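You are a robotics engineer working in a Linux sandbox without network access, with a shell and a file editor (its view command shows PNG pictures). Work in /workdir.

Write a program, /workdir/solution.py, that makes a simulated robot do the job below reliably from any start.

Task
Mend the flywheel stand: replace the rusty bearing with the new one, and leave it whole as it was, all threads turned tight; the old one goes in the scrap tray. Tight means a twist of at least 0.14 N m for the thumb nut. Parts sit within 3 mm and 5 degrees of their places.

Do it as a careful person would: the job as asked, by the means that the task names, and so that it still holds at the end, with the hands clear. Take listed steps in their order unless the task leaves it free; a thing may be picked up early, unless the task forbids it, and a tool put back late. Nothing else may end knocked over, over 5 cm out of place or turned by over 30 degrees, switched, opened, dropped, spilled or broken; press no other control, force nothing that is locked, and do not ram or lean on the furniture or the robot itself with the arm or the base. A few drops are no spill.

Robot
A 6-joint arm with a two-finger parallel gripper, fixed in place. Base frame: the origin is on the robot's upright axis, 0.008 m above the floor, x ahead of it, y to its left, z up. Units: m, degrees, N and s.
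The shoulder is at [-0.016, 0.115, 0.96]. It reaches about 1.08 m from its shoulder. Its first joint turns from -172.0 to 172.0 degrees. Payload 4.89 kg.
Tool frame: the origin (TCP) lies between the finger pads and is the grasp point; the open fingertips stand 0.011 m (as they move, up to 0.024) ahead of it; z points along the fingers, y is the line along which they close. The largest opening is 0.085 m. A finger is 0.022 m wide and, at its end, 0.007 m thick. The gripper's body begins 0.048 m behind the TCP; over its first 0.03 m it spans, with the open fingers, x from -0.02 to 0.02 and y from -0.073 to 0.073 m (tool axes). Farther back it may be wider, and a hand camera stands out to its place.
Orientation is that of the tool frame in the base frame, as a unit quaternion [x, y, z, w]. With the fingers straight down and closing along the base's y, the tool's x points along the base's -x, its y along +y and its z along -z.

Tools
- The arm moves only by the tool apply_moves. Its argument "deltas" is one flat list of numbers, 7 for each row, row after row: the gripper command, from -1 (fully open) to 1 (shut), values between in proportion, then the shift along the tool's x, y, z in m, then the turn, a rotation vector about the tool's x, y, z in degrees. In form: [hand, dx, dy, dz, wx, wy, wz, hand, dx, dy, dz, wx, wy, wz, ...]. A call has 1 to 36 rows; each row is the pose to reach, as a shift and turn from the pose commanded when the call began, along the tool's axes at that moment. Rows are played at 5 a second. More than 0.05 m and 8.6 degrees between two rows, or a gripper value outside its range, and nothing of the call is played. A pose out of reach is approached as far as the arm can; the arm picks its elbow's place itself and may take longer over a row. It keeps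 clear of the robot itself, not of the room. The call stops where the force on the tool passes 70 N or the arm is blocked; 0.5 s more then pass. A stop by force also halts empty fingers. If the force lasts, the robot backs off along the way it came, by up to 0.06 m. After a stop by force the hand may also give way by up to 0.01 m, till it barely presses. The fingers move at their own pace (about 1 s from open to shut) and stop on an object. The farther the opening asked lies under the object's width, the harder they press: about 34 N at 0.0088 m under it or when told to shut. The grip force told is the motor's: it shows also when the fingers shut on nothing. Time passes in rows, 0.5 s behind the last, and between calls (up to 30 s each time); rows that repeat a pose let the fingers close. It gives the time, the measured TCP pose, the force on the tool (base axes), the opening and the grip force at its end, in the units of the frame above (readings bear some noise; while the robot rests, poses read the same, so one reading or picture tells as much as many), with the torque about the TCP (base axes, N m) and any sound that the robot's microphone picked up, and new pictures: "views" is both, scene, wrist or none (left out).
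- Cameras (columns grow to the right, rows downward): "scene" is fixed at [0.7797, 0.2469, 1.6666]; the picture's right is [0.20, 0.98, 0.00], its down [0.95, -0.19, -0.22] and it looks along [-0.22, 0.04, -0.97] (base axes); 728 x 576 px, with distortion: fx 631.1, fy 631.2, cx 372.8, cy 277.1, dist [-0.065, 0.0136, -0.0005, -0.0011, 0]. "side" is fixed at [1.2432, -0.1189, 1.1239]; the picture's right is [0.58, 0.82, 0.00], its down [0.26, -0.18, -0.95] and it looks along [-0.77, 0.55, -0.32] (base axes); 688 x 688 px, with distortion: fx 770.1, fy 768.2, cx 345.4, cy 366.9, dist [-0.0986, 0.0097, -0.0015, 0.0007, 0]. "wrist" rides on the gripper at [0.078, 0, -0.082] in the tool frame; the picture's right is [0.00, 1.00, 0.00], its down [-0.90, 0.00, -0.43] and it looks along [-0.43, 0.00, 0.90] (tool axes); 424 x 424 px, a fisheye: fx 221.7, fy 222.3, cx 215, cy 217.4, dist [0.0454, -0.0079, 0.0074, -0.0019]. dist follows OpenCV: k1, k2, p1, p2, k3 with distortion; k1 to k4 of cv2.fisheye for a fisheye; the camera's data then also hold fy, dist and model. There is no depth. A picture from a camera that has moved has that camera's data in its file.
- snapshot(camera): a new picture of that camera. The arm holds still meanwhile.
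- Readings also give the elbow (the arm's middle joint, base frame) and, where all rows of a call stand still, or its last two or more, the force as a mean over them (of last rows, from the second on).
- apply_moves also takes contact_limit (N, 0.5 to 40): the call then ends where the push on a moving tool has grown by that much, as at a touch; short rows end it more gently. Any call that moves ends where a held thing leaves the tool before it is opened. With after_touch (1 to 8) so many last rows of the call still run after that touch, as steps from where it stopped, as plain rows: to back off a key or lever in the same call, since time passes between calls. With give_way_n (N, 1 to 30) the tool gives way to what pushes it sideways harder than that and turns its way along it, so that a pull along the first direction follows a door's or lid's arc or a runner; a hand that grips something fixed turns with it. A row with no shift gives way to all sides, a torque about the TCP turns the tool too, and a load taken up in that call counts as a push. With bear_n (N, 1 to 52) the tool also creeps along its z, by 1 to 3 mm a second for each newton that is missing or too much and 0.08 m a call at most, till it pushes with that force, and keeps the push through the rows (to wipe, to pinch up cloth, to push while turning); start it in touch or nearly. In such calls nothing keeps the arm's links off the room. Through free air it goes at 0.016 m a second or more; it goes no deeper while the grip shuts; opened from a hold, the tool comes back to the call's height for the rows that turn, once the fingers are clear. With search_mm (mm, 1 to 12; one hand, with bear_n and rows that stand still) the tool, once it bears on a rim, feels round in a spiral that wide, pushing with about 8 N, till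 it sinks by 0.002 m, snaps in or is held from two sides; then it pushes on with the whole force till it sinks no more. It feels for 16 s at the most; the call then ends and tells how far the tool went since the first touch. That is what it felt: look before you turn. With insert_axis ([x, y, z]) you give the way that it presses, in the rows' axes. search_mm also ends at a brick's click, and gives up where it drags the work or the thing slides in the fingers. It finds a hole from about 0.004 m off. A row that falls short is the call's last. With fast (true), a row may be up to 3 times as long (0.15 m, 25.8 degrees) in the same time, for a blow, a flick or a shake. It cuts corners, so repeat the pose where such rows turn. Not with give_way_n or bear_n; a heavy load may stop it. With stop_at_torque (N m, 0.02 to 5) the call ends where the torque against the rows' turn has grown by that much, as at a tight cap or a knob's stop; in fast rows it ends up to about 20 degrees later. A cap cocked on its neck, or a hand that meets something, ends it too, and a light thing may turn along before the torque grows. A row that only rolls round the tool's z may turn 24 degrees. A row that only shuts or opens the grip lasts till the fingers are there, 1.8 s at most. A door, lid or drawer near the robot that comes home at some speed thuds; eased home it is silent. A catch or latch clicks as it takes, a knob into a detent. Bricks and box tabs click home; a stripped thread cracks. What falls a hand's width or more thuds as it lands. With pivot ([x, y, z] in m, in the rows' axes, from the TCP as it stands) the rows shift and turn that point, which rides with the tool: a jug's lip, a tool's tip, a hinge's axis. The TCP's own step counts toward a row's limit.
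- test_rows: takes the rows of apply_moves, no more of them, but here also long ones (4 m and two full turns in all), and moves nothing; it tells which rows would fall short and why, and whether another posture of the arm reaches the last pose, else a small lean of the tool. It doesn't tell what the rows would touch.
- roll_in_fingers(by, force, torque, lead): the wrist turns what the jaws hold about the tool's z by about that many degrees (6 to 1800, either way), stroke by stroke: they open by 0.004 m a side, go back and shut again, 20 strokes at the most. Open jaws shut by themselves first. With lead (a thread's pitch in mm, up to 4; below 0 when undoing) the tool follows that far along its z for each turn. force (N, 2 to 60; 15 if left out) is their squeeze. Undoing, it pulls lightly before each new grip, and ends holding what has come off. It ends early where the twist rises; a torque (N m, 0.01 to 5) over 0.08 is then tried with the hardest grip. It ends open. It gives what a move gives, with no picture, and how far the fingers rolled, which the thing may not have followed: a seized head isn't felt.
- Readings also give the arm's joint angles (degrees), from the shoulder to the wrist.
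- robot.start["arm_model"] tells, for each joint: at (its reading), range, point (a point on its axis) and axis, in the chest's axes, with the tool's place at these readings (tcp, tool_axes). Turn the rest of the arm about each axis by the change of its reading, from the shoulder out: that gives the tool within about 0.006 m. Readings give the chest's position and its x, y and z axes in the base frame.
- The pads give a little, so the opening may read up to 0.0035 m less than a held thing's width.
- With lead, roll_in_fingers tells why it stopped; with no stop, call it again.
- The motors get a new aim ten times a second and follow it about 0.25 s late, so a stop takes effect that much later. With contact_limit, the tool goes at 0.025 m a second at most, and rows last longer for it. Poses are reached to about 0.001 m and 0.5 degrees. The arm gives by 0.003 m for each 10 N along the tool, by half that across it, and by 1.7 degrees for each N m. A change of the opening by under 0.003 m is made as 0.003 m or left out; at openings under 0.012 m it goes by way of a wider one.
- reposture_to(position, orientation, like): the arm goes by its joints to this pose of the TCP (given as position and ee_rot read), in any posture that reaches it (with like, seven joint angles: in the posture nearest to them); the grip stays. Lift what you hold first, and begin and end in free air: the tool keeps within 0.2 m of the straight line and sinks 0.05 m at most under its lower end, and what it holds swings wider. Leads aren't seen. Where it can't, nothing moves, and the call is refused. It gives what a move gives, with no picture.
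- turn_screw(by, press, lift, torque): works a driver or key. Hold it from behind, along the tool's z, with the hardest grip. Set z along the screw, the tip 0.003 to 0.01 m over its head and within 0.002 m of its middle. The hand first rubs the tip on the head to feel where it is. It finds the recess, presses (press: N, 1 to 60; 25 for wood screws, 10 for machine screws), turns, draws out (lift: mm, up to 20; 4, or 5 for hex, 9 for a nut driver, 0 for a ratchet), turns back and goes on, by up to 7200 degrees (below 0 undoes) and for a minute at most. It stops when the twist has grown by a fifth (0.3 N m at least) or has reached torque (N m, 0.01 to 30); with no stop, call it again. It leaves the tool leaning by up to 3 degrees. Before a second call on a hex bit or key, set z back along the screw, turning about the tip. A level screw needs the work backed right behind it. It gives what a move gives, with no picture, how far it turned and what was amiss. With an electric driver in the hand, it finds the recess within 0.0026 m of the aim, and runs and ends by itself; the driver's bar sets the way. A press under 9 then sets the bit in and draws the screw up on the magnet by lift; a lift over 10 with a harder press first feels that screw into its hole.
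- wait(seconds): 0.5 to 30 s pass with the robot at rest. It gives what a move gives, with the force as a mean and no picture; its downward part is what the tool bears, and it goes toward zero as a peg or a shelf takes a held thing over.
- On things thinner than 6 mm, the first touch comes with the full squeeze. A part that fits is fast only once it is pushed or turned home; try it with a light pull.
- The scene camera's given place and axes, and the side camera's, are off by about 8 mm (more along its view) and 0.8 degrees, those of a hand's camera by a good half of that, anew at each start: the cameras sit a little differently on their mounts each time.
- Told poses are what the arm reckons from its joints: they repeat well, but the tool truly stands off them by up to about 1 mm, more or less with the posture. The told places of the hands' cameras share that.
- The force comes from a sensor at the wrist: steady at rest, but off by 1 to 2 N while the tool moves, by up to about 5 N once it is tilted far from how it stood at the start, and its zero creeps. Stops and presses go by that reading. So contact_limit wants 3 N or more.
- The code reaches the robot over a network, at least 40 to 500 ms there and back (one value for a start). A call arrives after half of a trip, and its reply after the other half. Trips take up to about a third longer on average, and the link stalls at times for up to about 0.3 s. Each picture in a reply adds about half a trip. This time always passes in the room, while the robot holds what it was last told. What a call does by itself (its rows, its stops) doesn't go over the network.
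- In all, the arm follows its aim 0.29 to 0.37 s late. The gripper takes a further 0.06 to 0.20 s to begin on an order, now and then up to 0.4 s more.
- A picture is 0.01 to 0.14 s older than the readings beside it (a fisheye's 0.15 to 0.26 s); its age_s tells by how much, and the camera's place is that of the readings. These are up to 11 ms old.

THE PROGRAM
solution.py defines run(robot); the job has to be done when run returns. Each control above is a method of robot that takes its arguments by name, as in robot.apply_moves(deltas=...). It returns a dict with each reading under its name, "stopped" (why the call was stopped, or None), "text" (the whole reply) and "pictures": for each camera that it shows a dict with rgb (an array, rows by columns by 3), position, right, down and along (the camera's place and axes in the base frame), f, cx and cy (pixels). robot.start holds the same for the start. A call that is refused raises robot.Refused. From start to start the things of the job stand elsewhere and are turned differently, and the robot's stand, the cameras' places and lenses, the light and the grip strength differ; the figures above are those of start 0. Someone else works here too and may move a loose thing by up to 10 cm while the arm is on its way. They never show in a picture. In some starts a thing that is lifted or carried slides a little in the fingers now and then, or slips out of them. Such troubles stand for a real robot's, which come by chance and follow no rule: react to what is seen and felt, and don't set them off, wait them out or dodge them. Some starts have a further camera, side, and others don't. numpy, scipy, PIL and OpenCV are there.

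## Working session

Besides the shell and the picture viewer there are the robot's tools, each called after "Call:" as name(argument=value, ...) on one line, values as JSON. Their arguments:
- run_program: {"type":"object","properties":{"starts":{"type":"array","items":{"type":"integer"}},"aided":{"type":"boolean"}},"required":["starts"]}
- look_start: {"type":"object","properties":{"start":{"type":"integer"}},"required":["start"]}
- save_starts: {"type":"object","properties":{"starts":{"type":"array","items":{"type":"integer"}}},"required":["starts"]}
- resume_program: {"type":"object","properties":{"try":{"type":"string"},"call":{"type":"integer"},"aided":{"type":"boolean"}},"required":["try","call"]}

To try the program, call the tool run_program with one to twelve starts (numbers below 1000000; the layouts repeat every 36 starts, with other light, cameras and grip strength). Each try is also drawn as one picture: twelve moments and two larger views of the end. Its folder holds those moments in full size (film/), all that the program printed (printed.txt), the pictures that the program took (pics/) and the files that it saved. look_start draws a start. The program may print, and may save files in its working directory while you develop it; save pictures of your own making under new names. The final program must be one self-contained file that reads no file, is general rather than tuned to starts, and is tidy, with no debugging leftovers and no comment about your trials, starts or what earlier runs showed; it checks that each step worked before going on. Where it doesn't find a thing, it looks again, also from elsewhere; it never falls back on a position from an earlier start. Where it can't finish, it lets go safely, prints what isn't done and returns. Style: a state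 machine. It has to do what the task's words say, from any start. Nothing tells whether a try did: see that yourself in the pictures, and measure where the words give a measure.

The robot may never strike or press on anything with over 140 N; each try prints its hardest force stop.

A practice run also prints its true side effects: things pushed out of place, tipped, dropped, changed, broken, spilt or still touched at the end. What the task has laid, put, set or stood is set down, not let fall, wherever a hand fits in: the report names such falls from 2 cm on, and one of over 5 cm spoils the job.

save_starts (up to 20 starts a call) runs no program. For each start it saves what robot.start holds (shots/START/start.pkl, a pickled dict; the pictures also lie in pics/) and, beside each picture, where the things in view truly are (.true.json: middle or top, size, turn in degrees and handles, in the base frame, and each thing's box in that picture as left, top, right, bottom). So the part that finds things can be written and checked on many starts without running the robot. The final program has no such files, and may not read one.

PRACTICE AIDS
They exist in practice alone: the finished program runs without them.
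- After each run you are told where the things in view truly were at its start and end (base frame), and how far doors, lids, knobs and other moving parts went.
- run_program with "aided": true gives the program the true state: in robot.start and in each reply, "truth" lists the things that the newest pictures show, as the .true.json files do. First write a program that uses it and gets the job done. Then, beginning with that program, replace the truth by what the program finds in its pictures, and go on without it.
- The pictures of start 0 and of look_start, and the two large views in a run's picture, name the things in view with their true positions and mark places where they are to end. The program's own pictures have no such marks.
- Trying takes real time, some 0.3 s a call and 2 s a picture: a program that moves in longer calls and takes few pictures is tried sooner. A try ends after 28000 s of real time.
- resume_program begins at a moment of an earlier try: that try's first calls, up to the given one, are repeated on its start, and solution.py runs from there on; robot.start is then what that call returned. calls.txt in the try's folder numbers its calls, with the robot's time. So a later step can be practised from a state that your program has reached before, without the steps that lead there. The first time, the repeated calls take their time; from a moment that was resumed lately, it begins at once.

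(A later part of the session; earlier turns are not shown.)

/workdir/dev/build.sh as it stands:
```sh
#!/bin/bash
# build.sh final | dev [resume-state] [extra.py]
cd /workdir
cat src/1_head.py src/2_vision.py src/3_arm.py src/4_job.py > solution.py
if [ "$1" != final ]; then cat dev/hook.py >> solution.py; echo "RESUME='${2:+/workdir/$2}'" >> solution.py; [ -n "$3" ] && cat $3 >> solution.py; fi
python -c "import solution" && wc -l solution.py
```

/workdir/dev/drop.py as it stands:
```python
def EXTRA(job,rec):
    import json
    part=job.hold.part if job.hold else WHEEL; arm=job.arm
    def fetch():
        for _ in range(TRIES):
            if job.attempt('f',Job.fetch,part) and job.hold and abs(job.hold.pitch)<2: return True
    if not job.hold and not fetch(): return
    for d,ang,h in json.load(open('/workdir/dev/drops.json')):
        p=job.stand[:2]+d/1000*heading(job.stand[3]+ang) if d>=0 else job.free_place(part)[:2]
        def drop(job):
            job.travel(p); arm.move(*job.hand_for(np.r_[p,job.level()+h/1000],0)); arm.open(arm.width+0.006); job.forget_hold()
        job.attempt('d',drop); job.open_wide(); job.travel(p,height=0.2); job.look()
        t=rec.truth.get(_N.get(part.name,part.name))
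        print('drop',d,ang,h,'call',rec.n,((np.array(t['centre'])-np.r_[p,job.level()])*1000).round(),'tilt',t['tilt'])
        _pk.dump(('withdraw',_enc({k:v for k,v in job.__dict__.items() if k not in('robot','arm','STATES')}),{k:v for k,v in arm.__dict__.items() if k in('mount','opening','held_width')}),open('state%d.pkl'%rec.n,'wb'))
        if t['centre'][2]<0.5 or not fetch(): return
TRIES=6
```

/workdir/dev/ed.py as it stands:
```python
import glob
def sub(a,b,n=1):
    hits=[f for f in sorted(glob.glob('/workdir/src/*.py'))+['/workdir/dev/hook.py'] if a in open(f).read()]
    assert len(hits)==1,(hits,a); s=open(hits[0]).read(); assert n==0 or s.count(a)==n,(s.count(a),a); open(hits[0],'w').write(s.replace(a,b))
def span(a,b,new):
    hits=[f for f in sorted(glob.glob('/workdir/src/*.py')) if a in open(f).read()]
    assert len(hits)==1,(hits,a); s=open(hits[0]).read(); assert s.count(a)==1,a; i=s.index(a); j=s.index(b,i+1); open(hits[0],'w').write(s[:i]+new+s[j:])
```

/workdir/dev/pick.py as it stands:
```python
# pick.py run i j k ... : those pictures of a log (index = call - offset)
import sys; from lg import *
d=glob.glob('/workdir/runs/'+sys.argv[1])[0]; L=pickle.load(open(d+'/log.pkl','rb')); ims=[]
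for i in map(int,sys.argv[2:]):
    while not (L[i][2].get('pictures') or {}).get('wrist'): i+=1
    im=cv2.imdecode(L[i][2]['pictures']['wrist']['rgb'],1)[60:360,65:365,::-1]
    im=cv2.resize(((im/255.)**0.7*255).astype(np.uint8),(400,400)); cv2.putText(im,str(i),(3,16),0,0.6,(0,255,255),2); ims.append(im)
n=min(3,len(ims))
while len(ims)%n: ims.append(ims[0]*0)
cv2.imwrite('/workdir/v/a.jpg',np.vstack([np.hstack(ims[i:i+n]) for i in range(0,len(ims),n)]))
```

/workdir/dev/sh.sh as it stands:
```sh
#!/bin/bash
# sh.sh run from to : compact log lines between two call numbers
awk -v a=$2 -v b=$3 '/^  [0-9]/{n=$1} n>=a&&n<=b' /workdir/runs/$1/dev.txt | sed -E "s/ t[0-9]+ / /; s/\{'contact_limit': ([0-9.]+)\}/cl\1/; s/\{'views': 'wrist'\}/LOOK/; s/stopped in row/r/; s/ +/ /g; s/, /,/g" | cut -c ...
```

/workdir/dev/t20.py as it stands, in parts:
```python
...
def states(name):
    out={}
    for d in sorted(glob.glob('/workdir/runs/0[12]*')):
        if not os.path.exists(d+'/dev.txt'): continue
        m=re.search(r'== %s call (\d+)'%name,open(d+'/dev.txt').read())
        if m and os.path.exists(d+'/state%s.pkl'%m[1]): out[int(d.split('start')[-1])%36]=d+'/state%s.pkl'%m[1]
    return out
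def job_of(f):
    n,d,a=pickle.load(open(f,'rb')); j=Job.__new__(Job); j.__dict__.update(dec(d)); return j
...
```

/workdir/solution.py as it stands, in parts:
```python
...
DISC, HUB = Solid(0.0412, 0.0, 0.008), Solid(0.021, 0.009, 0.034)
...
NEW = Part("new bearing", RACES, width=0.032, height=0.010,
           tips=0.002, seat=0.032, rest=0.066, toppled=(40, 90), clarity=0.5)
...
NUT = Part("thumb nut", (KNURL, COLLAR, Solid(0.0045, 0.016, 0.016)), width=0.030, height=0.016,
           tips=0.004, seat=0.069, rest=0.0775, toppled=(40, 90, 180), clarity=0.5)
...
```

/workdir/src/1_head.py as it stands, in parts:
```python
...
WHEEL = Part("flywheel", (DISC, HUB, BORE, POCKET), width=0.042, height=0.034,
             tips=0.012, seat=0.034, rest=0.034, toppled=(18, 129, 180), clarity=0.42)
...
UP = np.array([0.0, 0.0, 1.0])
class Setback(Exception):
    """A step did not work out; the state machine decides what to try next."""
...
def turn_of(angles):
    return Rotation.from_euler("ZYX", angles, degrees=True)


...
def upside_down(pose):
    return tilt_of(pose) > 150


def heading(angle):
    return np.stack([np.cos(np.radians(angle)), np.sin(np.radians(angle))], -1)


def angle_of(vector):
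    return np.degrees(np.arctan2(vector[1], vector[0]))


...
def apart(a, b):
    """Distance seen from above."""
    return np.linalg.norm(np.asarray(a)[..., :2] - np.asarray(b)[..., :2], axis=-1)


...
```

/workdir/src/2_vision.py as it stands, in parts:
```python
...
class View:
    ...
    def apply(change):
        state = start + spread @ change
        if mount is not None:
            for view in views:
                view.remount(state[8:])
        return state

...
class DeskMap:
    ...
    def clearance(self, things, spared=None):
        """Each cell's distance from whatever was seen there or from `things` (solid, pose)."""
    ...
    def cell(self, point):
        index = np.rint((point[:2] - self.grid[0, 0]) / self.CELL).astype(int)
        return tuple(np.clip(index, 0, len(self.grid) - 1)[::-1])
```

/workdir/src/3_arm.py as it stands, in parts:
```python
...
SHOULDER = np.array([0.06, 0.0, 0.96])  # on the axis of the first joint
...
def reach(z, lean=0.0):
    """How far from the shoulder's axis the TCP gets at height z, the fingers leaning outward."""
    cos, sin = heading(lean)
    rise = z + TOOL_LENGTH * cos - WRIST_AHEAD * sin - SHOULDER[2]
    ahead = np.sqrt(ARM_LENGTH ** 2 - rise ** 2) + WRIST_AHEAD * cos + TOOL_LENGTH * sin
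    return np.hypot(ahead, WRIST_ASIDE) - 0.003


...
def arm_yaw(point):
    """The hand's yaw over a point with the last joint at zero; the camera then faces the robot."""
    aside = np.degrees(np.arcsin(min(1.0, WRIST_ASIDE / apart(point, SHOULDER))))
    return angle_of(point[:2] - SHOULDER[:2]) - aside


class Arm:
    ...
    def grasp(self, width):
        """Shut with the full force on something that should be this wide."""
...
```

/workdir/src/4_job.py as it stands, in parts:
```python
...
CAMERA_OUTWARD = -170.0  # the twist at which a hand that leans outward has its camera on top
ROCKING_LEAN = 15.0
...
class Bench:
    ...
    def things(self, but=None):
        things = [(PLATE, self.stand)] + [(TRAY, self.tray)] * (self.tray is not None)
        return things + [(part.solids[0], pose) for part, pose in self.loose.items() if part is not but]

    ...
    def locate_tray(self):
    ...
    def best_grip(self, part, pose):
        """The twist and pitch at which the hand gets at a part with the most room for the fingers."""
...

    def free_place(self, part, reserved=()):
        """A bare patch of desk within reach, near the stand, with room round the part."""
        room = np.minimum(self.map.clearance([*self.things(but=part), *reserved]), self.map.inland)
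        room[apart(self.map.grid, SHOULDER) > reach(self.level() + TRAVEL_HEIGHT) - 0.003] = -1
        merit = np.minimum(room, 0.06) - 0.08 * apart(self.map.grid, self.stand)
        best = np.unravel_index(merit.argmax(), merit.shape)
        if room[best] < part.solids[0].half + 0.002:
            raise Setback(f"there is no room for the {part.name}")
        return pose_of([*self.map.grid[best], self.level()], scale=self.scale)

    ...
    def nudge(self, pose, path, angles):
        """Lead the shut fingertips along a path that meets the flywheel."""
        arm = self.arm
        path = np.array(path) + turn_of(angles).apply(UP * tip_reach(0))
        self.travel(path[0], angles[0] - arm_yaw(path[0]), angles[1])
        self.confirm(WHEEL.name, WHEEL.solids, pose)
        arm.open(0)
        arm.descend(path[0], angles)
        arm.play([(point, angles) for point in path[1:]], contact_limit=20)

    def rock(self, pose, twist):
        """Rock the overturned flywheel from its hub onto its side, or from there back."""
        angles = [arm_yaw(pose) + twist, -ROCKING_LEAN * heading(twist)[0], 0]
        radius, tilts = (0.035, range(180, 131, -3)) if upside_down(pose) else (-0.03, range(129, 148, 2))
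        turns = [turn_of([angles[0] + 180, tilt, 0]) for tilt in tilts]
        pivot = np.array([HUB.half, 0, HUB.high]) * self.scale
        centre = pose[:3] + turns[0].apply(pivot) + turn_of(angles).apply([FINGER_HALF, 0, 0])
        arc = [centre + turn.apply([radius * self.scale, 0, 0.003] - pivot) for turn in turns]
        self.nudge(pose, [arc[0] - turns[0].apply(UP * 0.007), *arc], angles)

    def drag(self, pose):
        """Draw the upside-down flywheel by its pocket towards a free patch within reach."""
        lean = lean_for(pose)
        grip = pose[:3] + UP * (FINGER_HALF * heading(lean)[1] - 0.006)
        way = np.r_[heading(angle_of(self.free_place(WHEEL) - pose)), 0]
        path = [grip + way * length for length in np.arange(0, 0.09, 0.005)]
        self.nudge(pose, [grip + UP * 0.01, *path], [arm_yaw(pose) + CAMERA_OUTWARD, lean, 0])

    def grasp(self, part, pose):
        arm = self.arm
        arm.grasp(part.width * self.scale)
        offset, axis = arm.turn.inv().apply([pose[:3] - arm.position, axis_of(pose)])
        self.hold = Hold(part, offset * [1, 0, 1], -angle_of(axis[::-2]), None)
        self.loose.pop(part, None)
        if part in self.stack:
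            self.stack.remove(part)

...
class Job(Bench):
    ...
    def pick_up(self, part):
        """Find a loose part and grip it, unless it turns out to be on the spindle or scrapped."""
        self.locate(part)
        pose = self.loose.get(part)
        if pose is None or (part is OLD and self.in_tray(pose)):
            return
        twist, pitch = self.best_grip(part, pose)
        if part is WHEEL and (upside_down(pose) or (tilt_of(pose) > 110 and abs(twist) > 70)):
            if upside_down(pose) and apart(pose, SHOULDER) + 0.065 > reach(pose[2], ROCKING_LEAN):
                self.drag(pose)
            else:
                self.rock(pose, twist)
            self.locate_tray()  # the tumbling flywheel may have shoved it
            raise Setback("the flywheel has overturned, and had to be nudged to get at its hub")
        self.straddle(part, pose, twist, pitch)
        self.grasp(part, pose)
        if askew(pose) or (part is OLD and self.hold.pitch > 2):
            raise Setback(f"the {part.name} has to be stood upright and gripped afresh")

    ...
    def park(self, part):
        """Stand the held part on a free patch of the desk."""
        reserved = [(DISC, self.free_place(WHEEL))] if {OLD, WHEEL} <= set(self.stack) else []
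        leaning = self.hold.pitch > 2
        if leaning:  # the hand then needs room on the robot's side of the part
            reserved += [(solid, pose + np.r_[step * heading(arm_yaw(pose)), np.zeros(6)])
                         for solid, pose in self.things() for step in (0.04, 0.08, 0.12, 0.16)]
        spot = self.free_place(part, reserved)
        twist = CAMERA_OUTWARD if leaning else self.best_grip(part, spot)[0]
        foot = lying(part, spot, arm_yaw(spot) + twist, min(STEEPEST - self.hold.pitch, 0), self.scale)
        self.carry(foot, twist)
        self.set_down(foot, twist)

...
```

```bash
cd /workdir/dev && ./sh.sh 038_start31 213 420 200 | grep "^#\|^!!\|cl20\| r [0-9]" | grep -v "# end\|# tray\|# again\|overturned" | cut -c1-190
```

```text
# locate flywheel [ 0.6966 0.733 0.7971 14.0616 180. 0. 0.9721 0. ] None ERR [ 0.6 -0. 33.1] mm true yaw -179.0 tilt 180
 236 mv18 cl20 [635.7 661.6 818. ] [-129.1 20.8 0.3] j6 169.0 F [0.9,1.4,-1.1] Tz -0.01 w0.0 28.7 
# locate flywheel [ 0.6439 0.6713 0.7971 -3.2918 180. 0. 0.9648 0. ] None ERR [ 0.9 0.3 33.1] mm true yaw 176.0 tilt 180
 261 mv17 cl20 [687. 707.8 799.8] [ 40.1 -15. 0.2] j6 0.2 F [0.2,0.6,-0.6] Tz 0.01 w0.0 30.2 
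# locate flywheel [ 0.6668 0.6916 0.8007 220.5483 129. 0. 0.955 0. ] None ERR [ 9.8 7.6 66.7] mm true yaw 163.0 tilt 129
!! f: the flywheel has to be stood upright and gripped afresh
 284 mv16 cl4.0 [623.3 618.6 815.5] [-131. 56.3 0.4] j6 172.4 F [-0.3,0.2,-4.6] Tz -0.05 w40.5 38.6 r 16: TOUCH
# locate flywheel [0.6287 0.6234 0.764 0. 0. 0. 0.984 0. ] None ERR [-0.3 -0.6 0. ] mm true yaw -86.0 tilt 0
# held flywheel [ 0.5 0. -34. ] pitch 0.1 ERR [ 0.2 -0.2 0. ] mm true yaw -86.0 tilt 0
!! heard thud
!! drop 150 -170 105 call 309 [ 0. 0. 123.] tilt 0
# locate flywheel [ 0.4253 0.6918 0.7971 1.0768 180. 0. 0.977 0. ] None ERR [ 63.3 -18.2 -72.9] mm true yaw -67.0 tilt 0
!! moved scrap tray [0.317,0.701,0.773] [0.301,0.697,0.773] 4.0 -1.0
 322 mv17 cl20 [458.4 735.1 807.5] [ 52.5 -14.8 -0.4] j6 0.0 F [-5.0,-7.7,16.1] Tz 0.02 w0.0 31.5 
# locate flywheel [ 0.4229 0.686 0.7966 -0.5896 182.2629 -3.2709 0.9746 0. ] None ERR [ 0.9 -1. 32.6] mm true yaw -114.0 tilt 180
 339 mv17 cl20 [453.7 725.7 816.6] [ 52.1 -15.4 -0.2] j6 0.1 F [-0.4,-0.6,1.6] Tz 0.01 w0.0 28.8 r 12: TOUCH
# locate flywheel [ 0.4224 0.6854 0.7971 0.1599 180. 0. 0.9721 0. ] None ERR [ 0.4 -0.6 33.1] mm true yaw -113.0 tilt 180
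 356 mv17 cl20 [454.2 726.5 815.8] [ 52.4 -15.4 -0.3] j6 -0.1 F [-0.2,-1.1,1.2] Tz 0.02 w0.0 31.5 r 14: TOUCH
# locate flywheel [ 0.4213 0.6794 0.7971 -0.079 180. 0. 0.974 0. ] None ERR [ 0.3 -0.6 33.1] mm true yaw -109.0 tilt 180
 373 mv17 cl20 [454.7 721.6 807.5] [ 52.1 -14.8 -0.2] j6 -0.1 F [0.2,0.4,0.4] Tz 0.02 w0.0 31.2 r 16: the force on the tool passed its limit at 101 N (the readings are from after the stop)
# locate flywheel [ 0.4166 0.67 0.7971 0.6366 180. 0. 0.9693 0. ] None ERR [ -4.4 -10. 33.1] mm true yaw -109.0 tilt 180
 390 mv17 cl20 [450.5 713.3 806.9] [ 52. -15. -0.3] j6 -0.1 F [-4.0,-5.8,13.5] Tz -0.06 w0.0 30.6 
# locate flywheel [ 0.4128 0.6584 0.7971 -0.0408 180. 0. 0.9749 0. ] None ERR [ 0.8 -0.6 33.1] mm true yaw -121.0 tilt 180
 407 mv17 cl20 [446.4 701.7 805.2] [ 51.7 -15. -0.2] j6 -0.1 F [-3.1,-4.8,9.9] Tz -0.01 w0.0 31.7 
# real 393 mount [-0.0045 0.0029 0.0027 -0.435 0.1783 0.1758]
```

```bash
cd /workdir/dev && cat > x.py <<'E'
from ed import *
sub("for point in path[1:]], contact_limit=20)","for point in path[1:]], contact_limit=12)")
sub("-ROCKING_LEAN * heading(twist)[0], 0]","-np.copysign(ROCKING_LEAN, heading(twist)[0]), 0]")
sub('''        radius, tilts = (0.035, range(180, 131, -3)) if upside_down(pose) else (-0.03, range(129, 148, 2))
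        turns = [turn_of([angles[0] + 180, tilt, 0]) for tilt in tilts]
''','''        radius, tilts = (0.035, (180, 132)) if upside_down(pose) else (-0.03, (129, 147))
        turns = [turn_of([angles[0] + 180, tilt, 0]) for tilt in np.linspace(*tilts, 30)]
''')
sub('''        self.nudge(pose, [arc[0] - turns[0].apply(UP * 0.007), *arc], angles)
''','''        self.nudge(pose, [*np.linspace(arc[0] - turns[0].apply(UP * 0.007), arc[0], 6), *arc], angles)
''')
span('''        way = np.r_[heading(angle_of(self.free_place(WHEEL)''','''    def grasp(self, part, pose):''','''        goal = np.r_[self.free_place(WHEEL, pose)[:2], grip[2]]
        angles = [arm_yaw(pose) + CAMERA_OUTWARD * (lean > 0), lean, 0]
        self.nudge(pose, [grip + UP * 0.01, *np.linspace(grip, goal, 30)], angles)

    def expose_hub(self, pose):
        """Bring the overturned flywheel a step nearer to lying on its side, hub towards the robot."""
        self.locate_tray()  # the tumbling flywheel may have shoved it
        room = self.map.clearance(self.things(but=WHEEL))

        def free(twist):
            rim, camera = pose[:2] + np.outer([0.065, -0.1], heading(arm_yaw(pose) + twist))
            return (room[self.map.cell(rim)] > 0.01 and apart(camera, self.stand) > 0.07
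                    and apart(rim, SHOULDER) < reach(pose[2], ROCKING_LEAN * heading(twist)[0]))

        twists = list(filter(free, (0, 25, -25, 50, -50)))
        if not upside_down(pose):
            self.rock(pose, self.best_grip(WHEEL, pose)[0])
        elif twists:
            self.rock(pose, twists[0])
        else:
            self.drag(pose)

''')
span('''            if upside_down(pose) and apart(pose, SHOULDER) + 0.065''','''            raise Setback("the flywheel has overturned''','''            self.expose_hub(pose)
''')
sub("def free_place(self, part, reserved=()):","def free_place(self, part, near, reserved=()):")
sub("within reach, near the stand, with room","within reach, near a given point, with room")
sub("0.08 * apart(self.map.grid, self.stand)","0.08 * apart(self.map.grid, near)")
sub("self.free_place(WHEEL))]","self.free_place(WHEEL, self.stand))]")
sub("self.free_place(part, reserved)","self.free_place(part, self.stand, reserved)")
E
python x.py; sed -i 's/job.free_place(part)/job.free_place(part,job.stand)/' drop.py; echo '[[25,0,110],[50,10,105],[8,0,110]]' > drops.json; ./build.sh dev runs/038_start31/state309.pkl dev/drop.py
```

```text
1612 solution.py
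```

Call:
resume_program(try="038_start31", call=309, aided=true)

```text
start 31: the program ran to its end; ended at 1110 s after 125 calls; force stops 0; side effects: fw base is still touched; picture: runs/039_start31/film.png
truly, at the start (base frame, m): flywheel stand base middle [0.51, 0.735, 0.805], turned 0.0 degrees; new bearing middle [0.414, 0.657, 0.769], turned 3.0 degrees; brass flywheel middle [0.51, 0.735, 0.814], turned 0.0 degrees; thumb nut middle [0.51, 0.735, 0.841], turned 125.0 degrees; scrap top [0.317, 0.701, 0.768], turned 4.0 degrees
truly, at the end (base frame, m): flywheel stand base middle [0.511, 0.735, 0.805], turned 0.0 degrees; new bearing middle [0.511, 0.736, 0.8], turned 56.0 degrees; brass flywheel middle [0.42, 0.71, 0.79], turned -131.0 degrees; thumb nut middle [0.51, 0.613, 0.772], turned -61.0 degrees; rusty bearing middle [0.311, 0.7, 0.773], turned 41.0 degrees; scrap top [0.301, 0.697, 0.768], turned -1.0 degrees; scrap tray middle [0.301, 0.697, 0.773], turned -1.0 degrees; stapler arm middle [0.309, 0.86, 0.806], turned to -0.0 degrees (shut 0.0, open 9.0); stapler middle [0.309, 0.859, 0.78], turned 57.0 degrees; pencil sharpener crank middle [0.467, 0.899, 0.835], turned to 0.0 degrees (shut 0.0, open 360.0); expired gym card middle [0.544, 0.876, 0.812], turned 77.0 degrees; expired bus card middle [0.576, 0.868, 0.812], turned 77.0 degrees; card rack middle [0.578, 0.868, 0.779], turned -13.0 degrees; expired library card middle [0.608, 0.86, 0.812], turned 77.0 degrees; plywood offcut middle [0.375, 0.946, 0.767], turned 62.0 degrees; pencil clamp middle [0.488, 0.95, 0.872], slid to 0.02 (shut 0.0, open 0.02)
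truly, parts that move: pencil sharpener crank turns from 0 (shut) to 360 (open) degrees: 0 at the start, 0 to 0 on the way, 0 at the end; pencil clamp slides from 0 (shut) to 20 (open) mm: 20 at the start, 20 to 20 on the way, 20 at the end; battery test button slides from 0 (shut) to 2 (open) mm: -0 at the start, -0 to -0 on the way, -0 at the end; calculator zero key slides from 0 (shut) to 2 (open) mm: -0 at the start, -0 to -0 on the way, -0 at the end; calculator one key slides from 0 (shut) to 2 (open) mm: -0 at the start, -0 to -0 on the way, -0 at the end; calculator point key slides from 0 (shut) to 2 (open) mm: -0 at the start, -0 to -0 on the way, -0 at the end; stapler arm turns from 0 (shut) to 9 (open) degrees: -0 at the start, -0 to -0 on the way, -0 at the end; filament printer switch turns from -11 (shut) to 11 (open) degrees: -11 at the start, -11 to -11 on the way, -11 at the end
f: the flywheel has overturned, and had to be nudged to get at its hub
f: the fingers met something beside the flywheel
f: the flywheel has overturned, and had to be nudged to get at its hub
f: the fingers met something beside the flywheel
f: the flywheel cannot be made out
f: the fingers met something beside the flywheel
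```

```bash
cd /workdir/dev && ./sh.sh 039_start31 309 440 200 | grep "^#\|cl12\| r [0-9]" | grep -v "# end\|# tray\|# again\|overturned" | cut -c1-130; python pick.py 039_start31 6 24 30
```

```text
# locate flywheel [ 0.4251 0.6916 0.7971 0.8115 180. 0. 0.9798 0. ] None 
 324 mv35 cl12 [412.9 746.1 800.3] [102.2 -14.9 0.4] j6 -49.4 F [0.4,0.8,1.7] Tz 0.02 w0.0 31.1 
# locate flywheel [ 0.4141 0.7196 0.8007 288.3221 129. 0. 0.9538 0. ] None ERR [-3.9 11.6 66.7] mm true yaw -130.0 tilt 129
 339 mv22 cl5 [425.4 687.1 804.3] [108.4 -38.8 -0.1] j6 -61.4 F [0.2,-0.7,-0.1] Tz 0.02 w54.0 0.1 r 21: TOUCH
# locate flywheel [ 0.4263 0.6863 0.7971 -0.6634 180. 0. 0.9805 0. ] None ERR [ 0.3 -0.7 33.1] mm true yaw -118.0 tilt 180
 356 mv35 cl12 [414.5 741.3 800. ] [101.9 -14.9 -0.2] j6 -49.2 F [0.0,0.2,0.8] Tz -0.01 w0.0 27.4 
# locate flywheel [ 0.4178 0.7155 0.8007 285.5056 129. 0. 0.9556 0. ] None ERR [-3.2 11.5 66.7] mm true yaw -132.0 tilt 129
 371 mv22 cl5 [426.9 680.7 804. ] [105.9 -39.2 -0.1] j6 -58.7 F [-0.3,-1.7,-1.3] Tz -0.06 w54.5 0.0 r 21: TOUCH
# locate flywheel [ 0.4159 0.7221 0.8007 286.8359 129. 0. 0.9597 0. ] None ERR [-4.1 12.1 65.7] mm true yaw -131.0 tilt 129
 433 mv22 cl5 [425.4 688.8 804.4] [106.8 -39.1 -0.3] j6 -59.1 F [0.6,-1.3,-0.4] Tz 0.04 w54.5 0.0 r 21: TOUCH
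# real 323 mount [-0.0045 0.0029 0.0027 -0.435 0.1783 0.1758]
```

View /workdir/v/a.jpg

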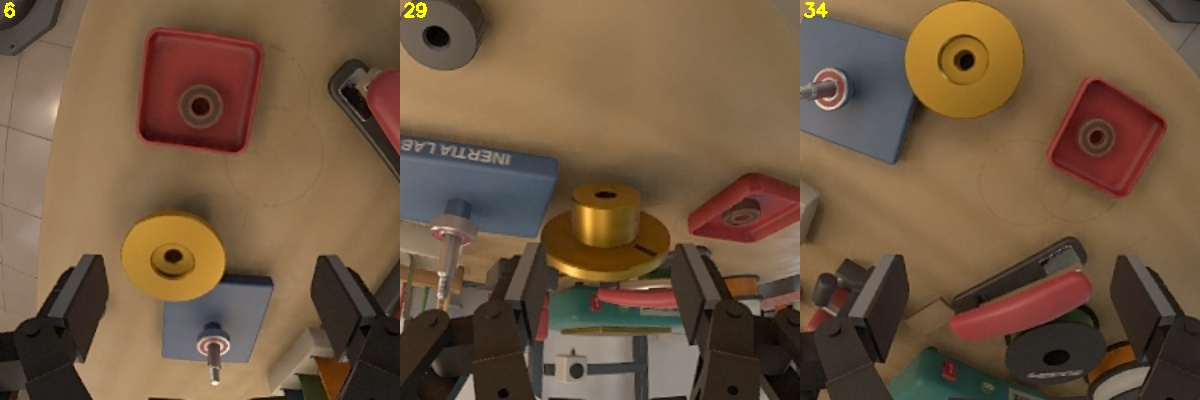

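```bash
cd /workdir/dev && cat > x.py <<'E'
from ed import *
sub('''        elif twists:
''','''        elif twists and room[self.map.cell(pose)] > 0.035:
''')
E
python x.py; ./build.sh dev runs/038_start31/state309.pkl dev/drop.py
```

```text
1612 solution.py
```

Call:
resume_program(try="038_start31", call=309, aided=true)

```text
start 31: the program ran to its end; ended at 1441 s after 274 calls; force stops 0; side effects: fw wheel is still touched; picture: runs/040_start31/film.png
truly, at the start (base frame, m): flywheel stand base middle [0.51, 0.735, 0.805], turned 0.0 degrees; new bearing middle [0.414, 0.657, 0.769], turned 3.0 degrees; brass flywheel middle [0.51, 0.735, 0.814], turned 0.0 degrees; thumb nut middle [0.51, 0.735, 0.841], turned 125.0 degrees; scrap top [0.317, 0.701, 0.768], turned 4.0 degrees
truly, at the end (base frame, m): flywheel stand base middle [0.51, 0.735, 0.805], turned 0.0 degrees; new bearing middle [0.51, 0.735, 0.801], turned 57.0 degrees; brass flywheel middle [0.626, 0.624, 0.781], turned 57.0 degrees; thumb nut middle [0.51, 0.613, 0.772], turned -61.0 degrees; rusty bearing middle [0.311, 0.7, 0.773], turned 41.0 degrees; scrap top [0.301, 0.697, 0.768], turned -1.0 degrees; expired library card middle [0.608, 0.86, 0.812], turned 77.0 degrees; finisher medal middle [0.703, 0.848, 0.766], turned 77.0 degrees; card rack middle [0.578, 0.868, 0.779], turned -13.0 degrees; expired bus card middle [0.576, 0.868, 0.812], turned 77.0 degrees; expired gym card middle [0.544, 0.876, 0.812], turned 77.0 degrees; battery test button middle [0.825, 0.825, 0.787], slid to -0.0 (shut 0.0, open 0.002); calculator zero key middle [0.921, 0.743, 0.779], slid to -0.0 (shut 0.0, open 0.002); pencil sharpener crank middle [0.467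, 0.899, 0.835], turned to 0.0 degrees (shut 0.0, open 360.0); finisher medal middle [0.724, 0.936, 0.766], turned -103.0 degrees; battery tester middle [0.836, 0.874, 0.796], turned -13.0 degrees
truly, parts that move: stapler arm turns from 0 (shut) to 9 (open) degrees: -0 at the start, -0 to -0 on the way, -0 at the end; pencil sharpener crank turns from 0 (shut) to 360 (open) degrees: 0 at the start, 0 to 0 on the way, 0 at the end; pencil clamp slides from 0 (shut) to 20 (open) mm: 20 at the start, 20 to 20 on the way, 20 at the end; filament printer switch turns from -11 (shut) to 11 (open) degrees: -11 at the start, -11 to -11 on the way, -11 at the end; filament printer start button slides from 0 (shut) to 2 (open) mm: -0 at the start, -0 to -0 on the way, -0 at the end; battery test button slides from 0 (shut) to 2 (open) mm: -0 at the start, -0 to -0 on the way, -0 at the end; calculator zero key slides from 0 (shut) to 2 (open) mm: -0 at the start, -0 to -0 on the way, -0 at the end; calculator one key slides from 0 (shut) to 2 (open) mm: -0 at the start, -0 to -0 on the way, -0 at the end
f: the flywheel has overturned, and had to be nudged to get at its hub
f: the flywheel has overturned, and had to be nudged to get at its hub
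f: the flywheel has to be stood upright and gripped afresh
drop 25 0 110 call 396 [128.  24.  26.] tilt 129
f: the flywheel has to be stood upright and gripped afresh
drop 50 10 105 call 447 [59. -4. 17.] tilt 0
drop 8 0 110 call 500 [165.  -6.  17.] tilt 180
f: the flywheel has overturned, and had to be nudged to get at its hub
f: the flywheel has overturned, and had to be nudged to get at its hub
f: the flywheel has to be stood upright and gripped afresh
```

```bash
cd /workdir/dev && cat > t28.py <<'E'
from t20 import *
j=job_of('/workdir/runs/029_start3/state172.pkl'); print('stapler case',j.best_grip(NEW,j.loose[NEW]))
for s,f in sorted(states('park the nut').items()):
    try: j=job_of(f); j.map.inland; j.stand[7]
    except Exception as e: continue
    w=j.free_place(WHEEL,j.stand); n=j.free_place(NUT,j.stand,[(DISC,w)]); j.loose[NUT]=n; j.loose[WHEEL]=w
    print(s,*['%d/%d'%j.best_grip(p,j.loose[p]) for p in (NEW,WHEEL,NUT)],end=' | ')
E
python t28.py; cd ..; dev/build.sh final; awk 'length>110{print FILENAME": "FNR": "length}' solution.py; python -m pyflakes solution.py 2>&1 | head
```

```text
stapler case (50, 0)
0 0/0 0/0 0/0 | 1 -170/5 0/0 0/0 | 2 0/0 0/0 0/0 | 3 0/0 0/0 0/0 | 4 0/0 0/0 0/0 | 5 -20/0 0/0 0/0 | 6 0/0 0/0 -10/0 | 7 10/0 0/0 0/0 | 8 -170/17 0/0 0/0 | 10 -10/0 0/0 0/0 | 11 -170/5 0/0 0/0 | 12 20/0 0/0 0/0 | 13 0/0 0/0 0/0 | 14 0/0 0/0 0/0 | 15 0/0 0/0 0/0 | 16 0/0 0/0 0/0 | 17 0/0 0/0 0/0 | 18 0/0 0/0 0/0 | 19 40/0 0/0 0/0 | 20 -170/14 0/0 0/0 | 21 -50/0 0/0 0/0 | 22 0/0 0/0 0/0 | 23 -170/35 0/0 0/0 | 24 60/0 0/0 0/0 | 25 0/0 0/0 0/0 | 26 0/0 0/0 0/0 | 27 90/0 0/0 0/0 | 28 -170/17 0/0 0/0 | 29 -10/0 0/0 0/0 | 31 0/0 0/0 0/0 | 32 50/0 0/0 0/0 | 33 -20/0 0/0 0/0 | 34 -170/11 0/0 0/0 | 35 0/0 0/0 0/0 | 1489 solution.py
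solution.py: 881: 111
solution.py: 991: 112
solution.py: 1005: 111
solution.py: 1175: 111
solution.py: 1445: 111
python3.13: No module named pyflakes
```

```bash
cd /workdir && dev/build.sh dev && df -h /workdir | tail -1
```

```text
1595 solution.py
/dev/vda        252G  5.7G   76G   7% /
```

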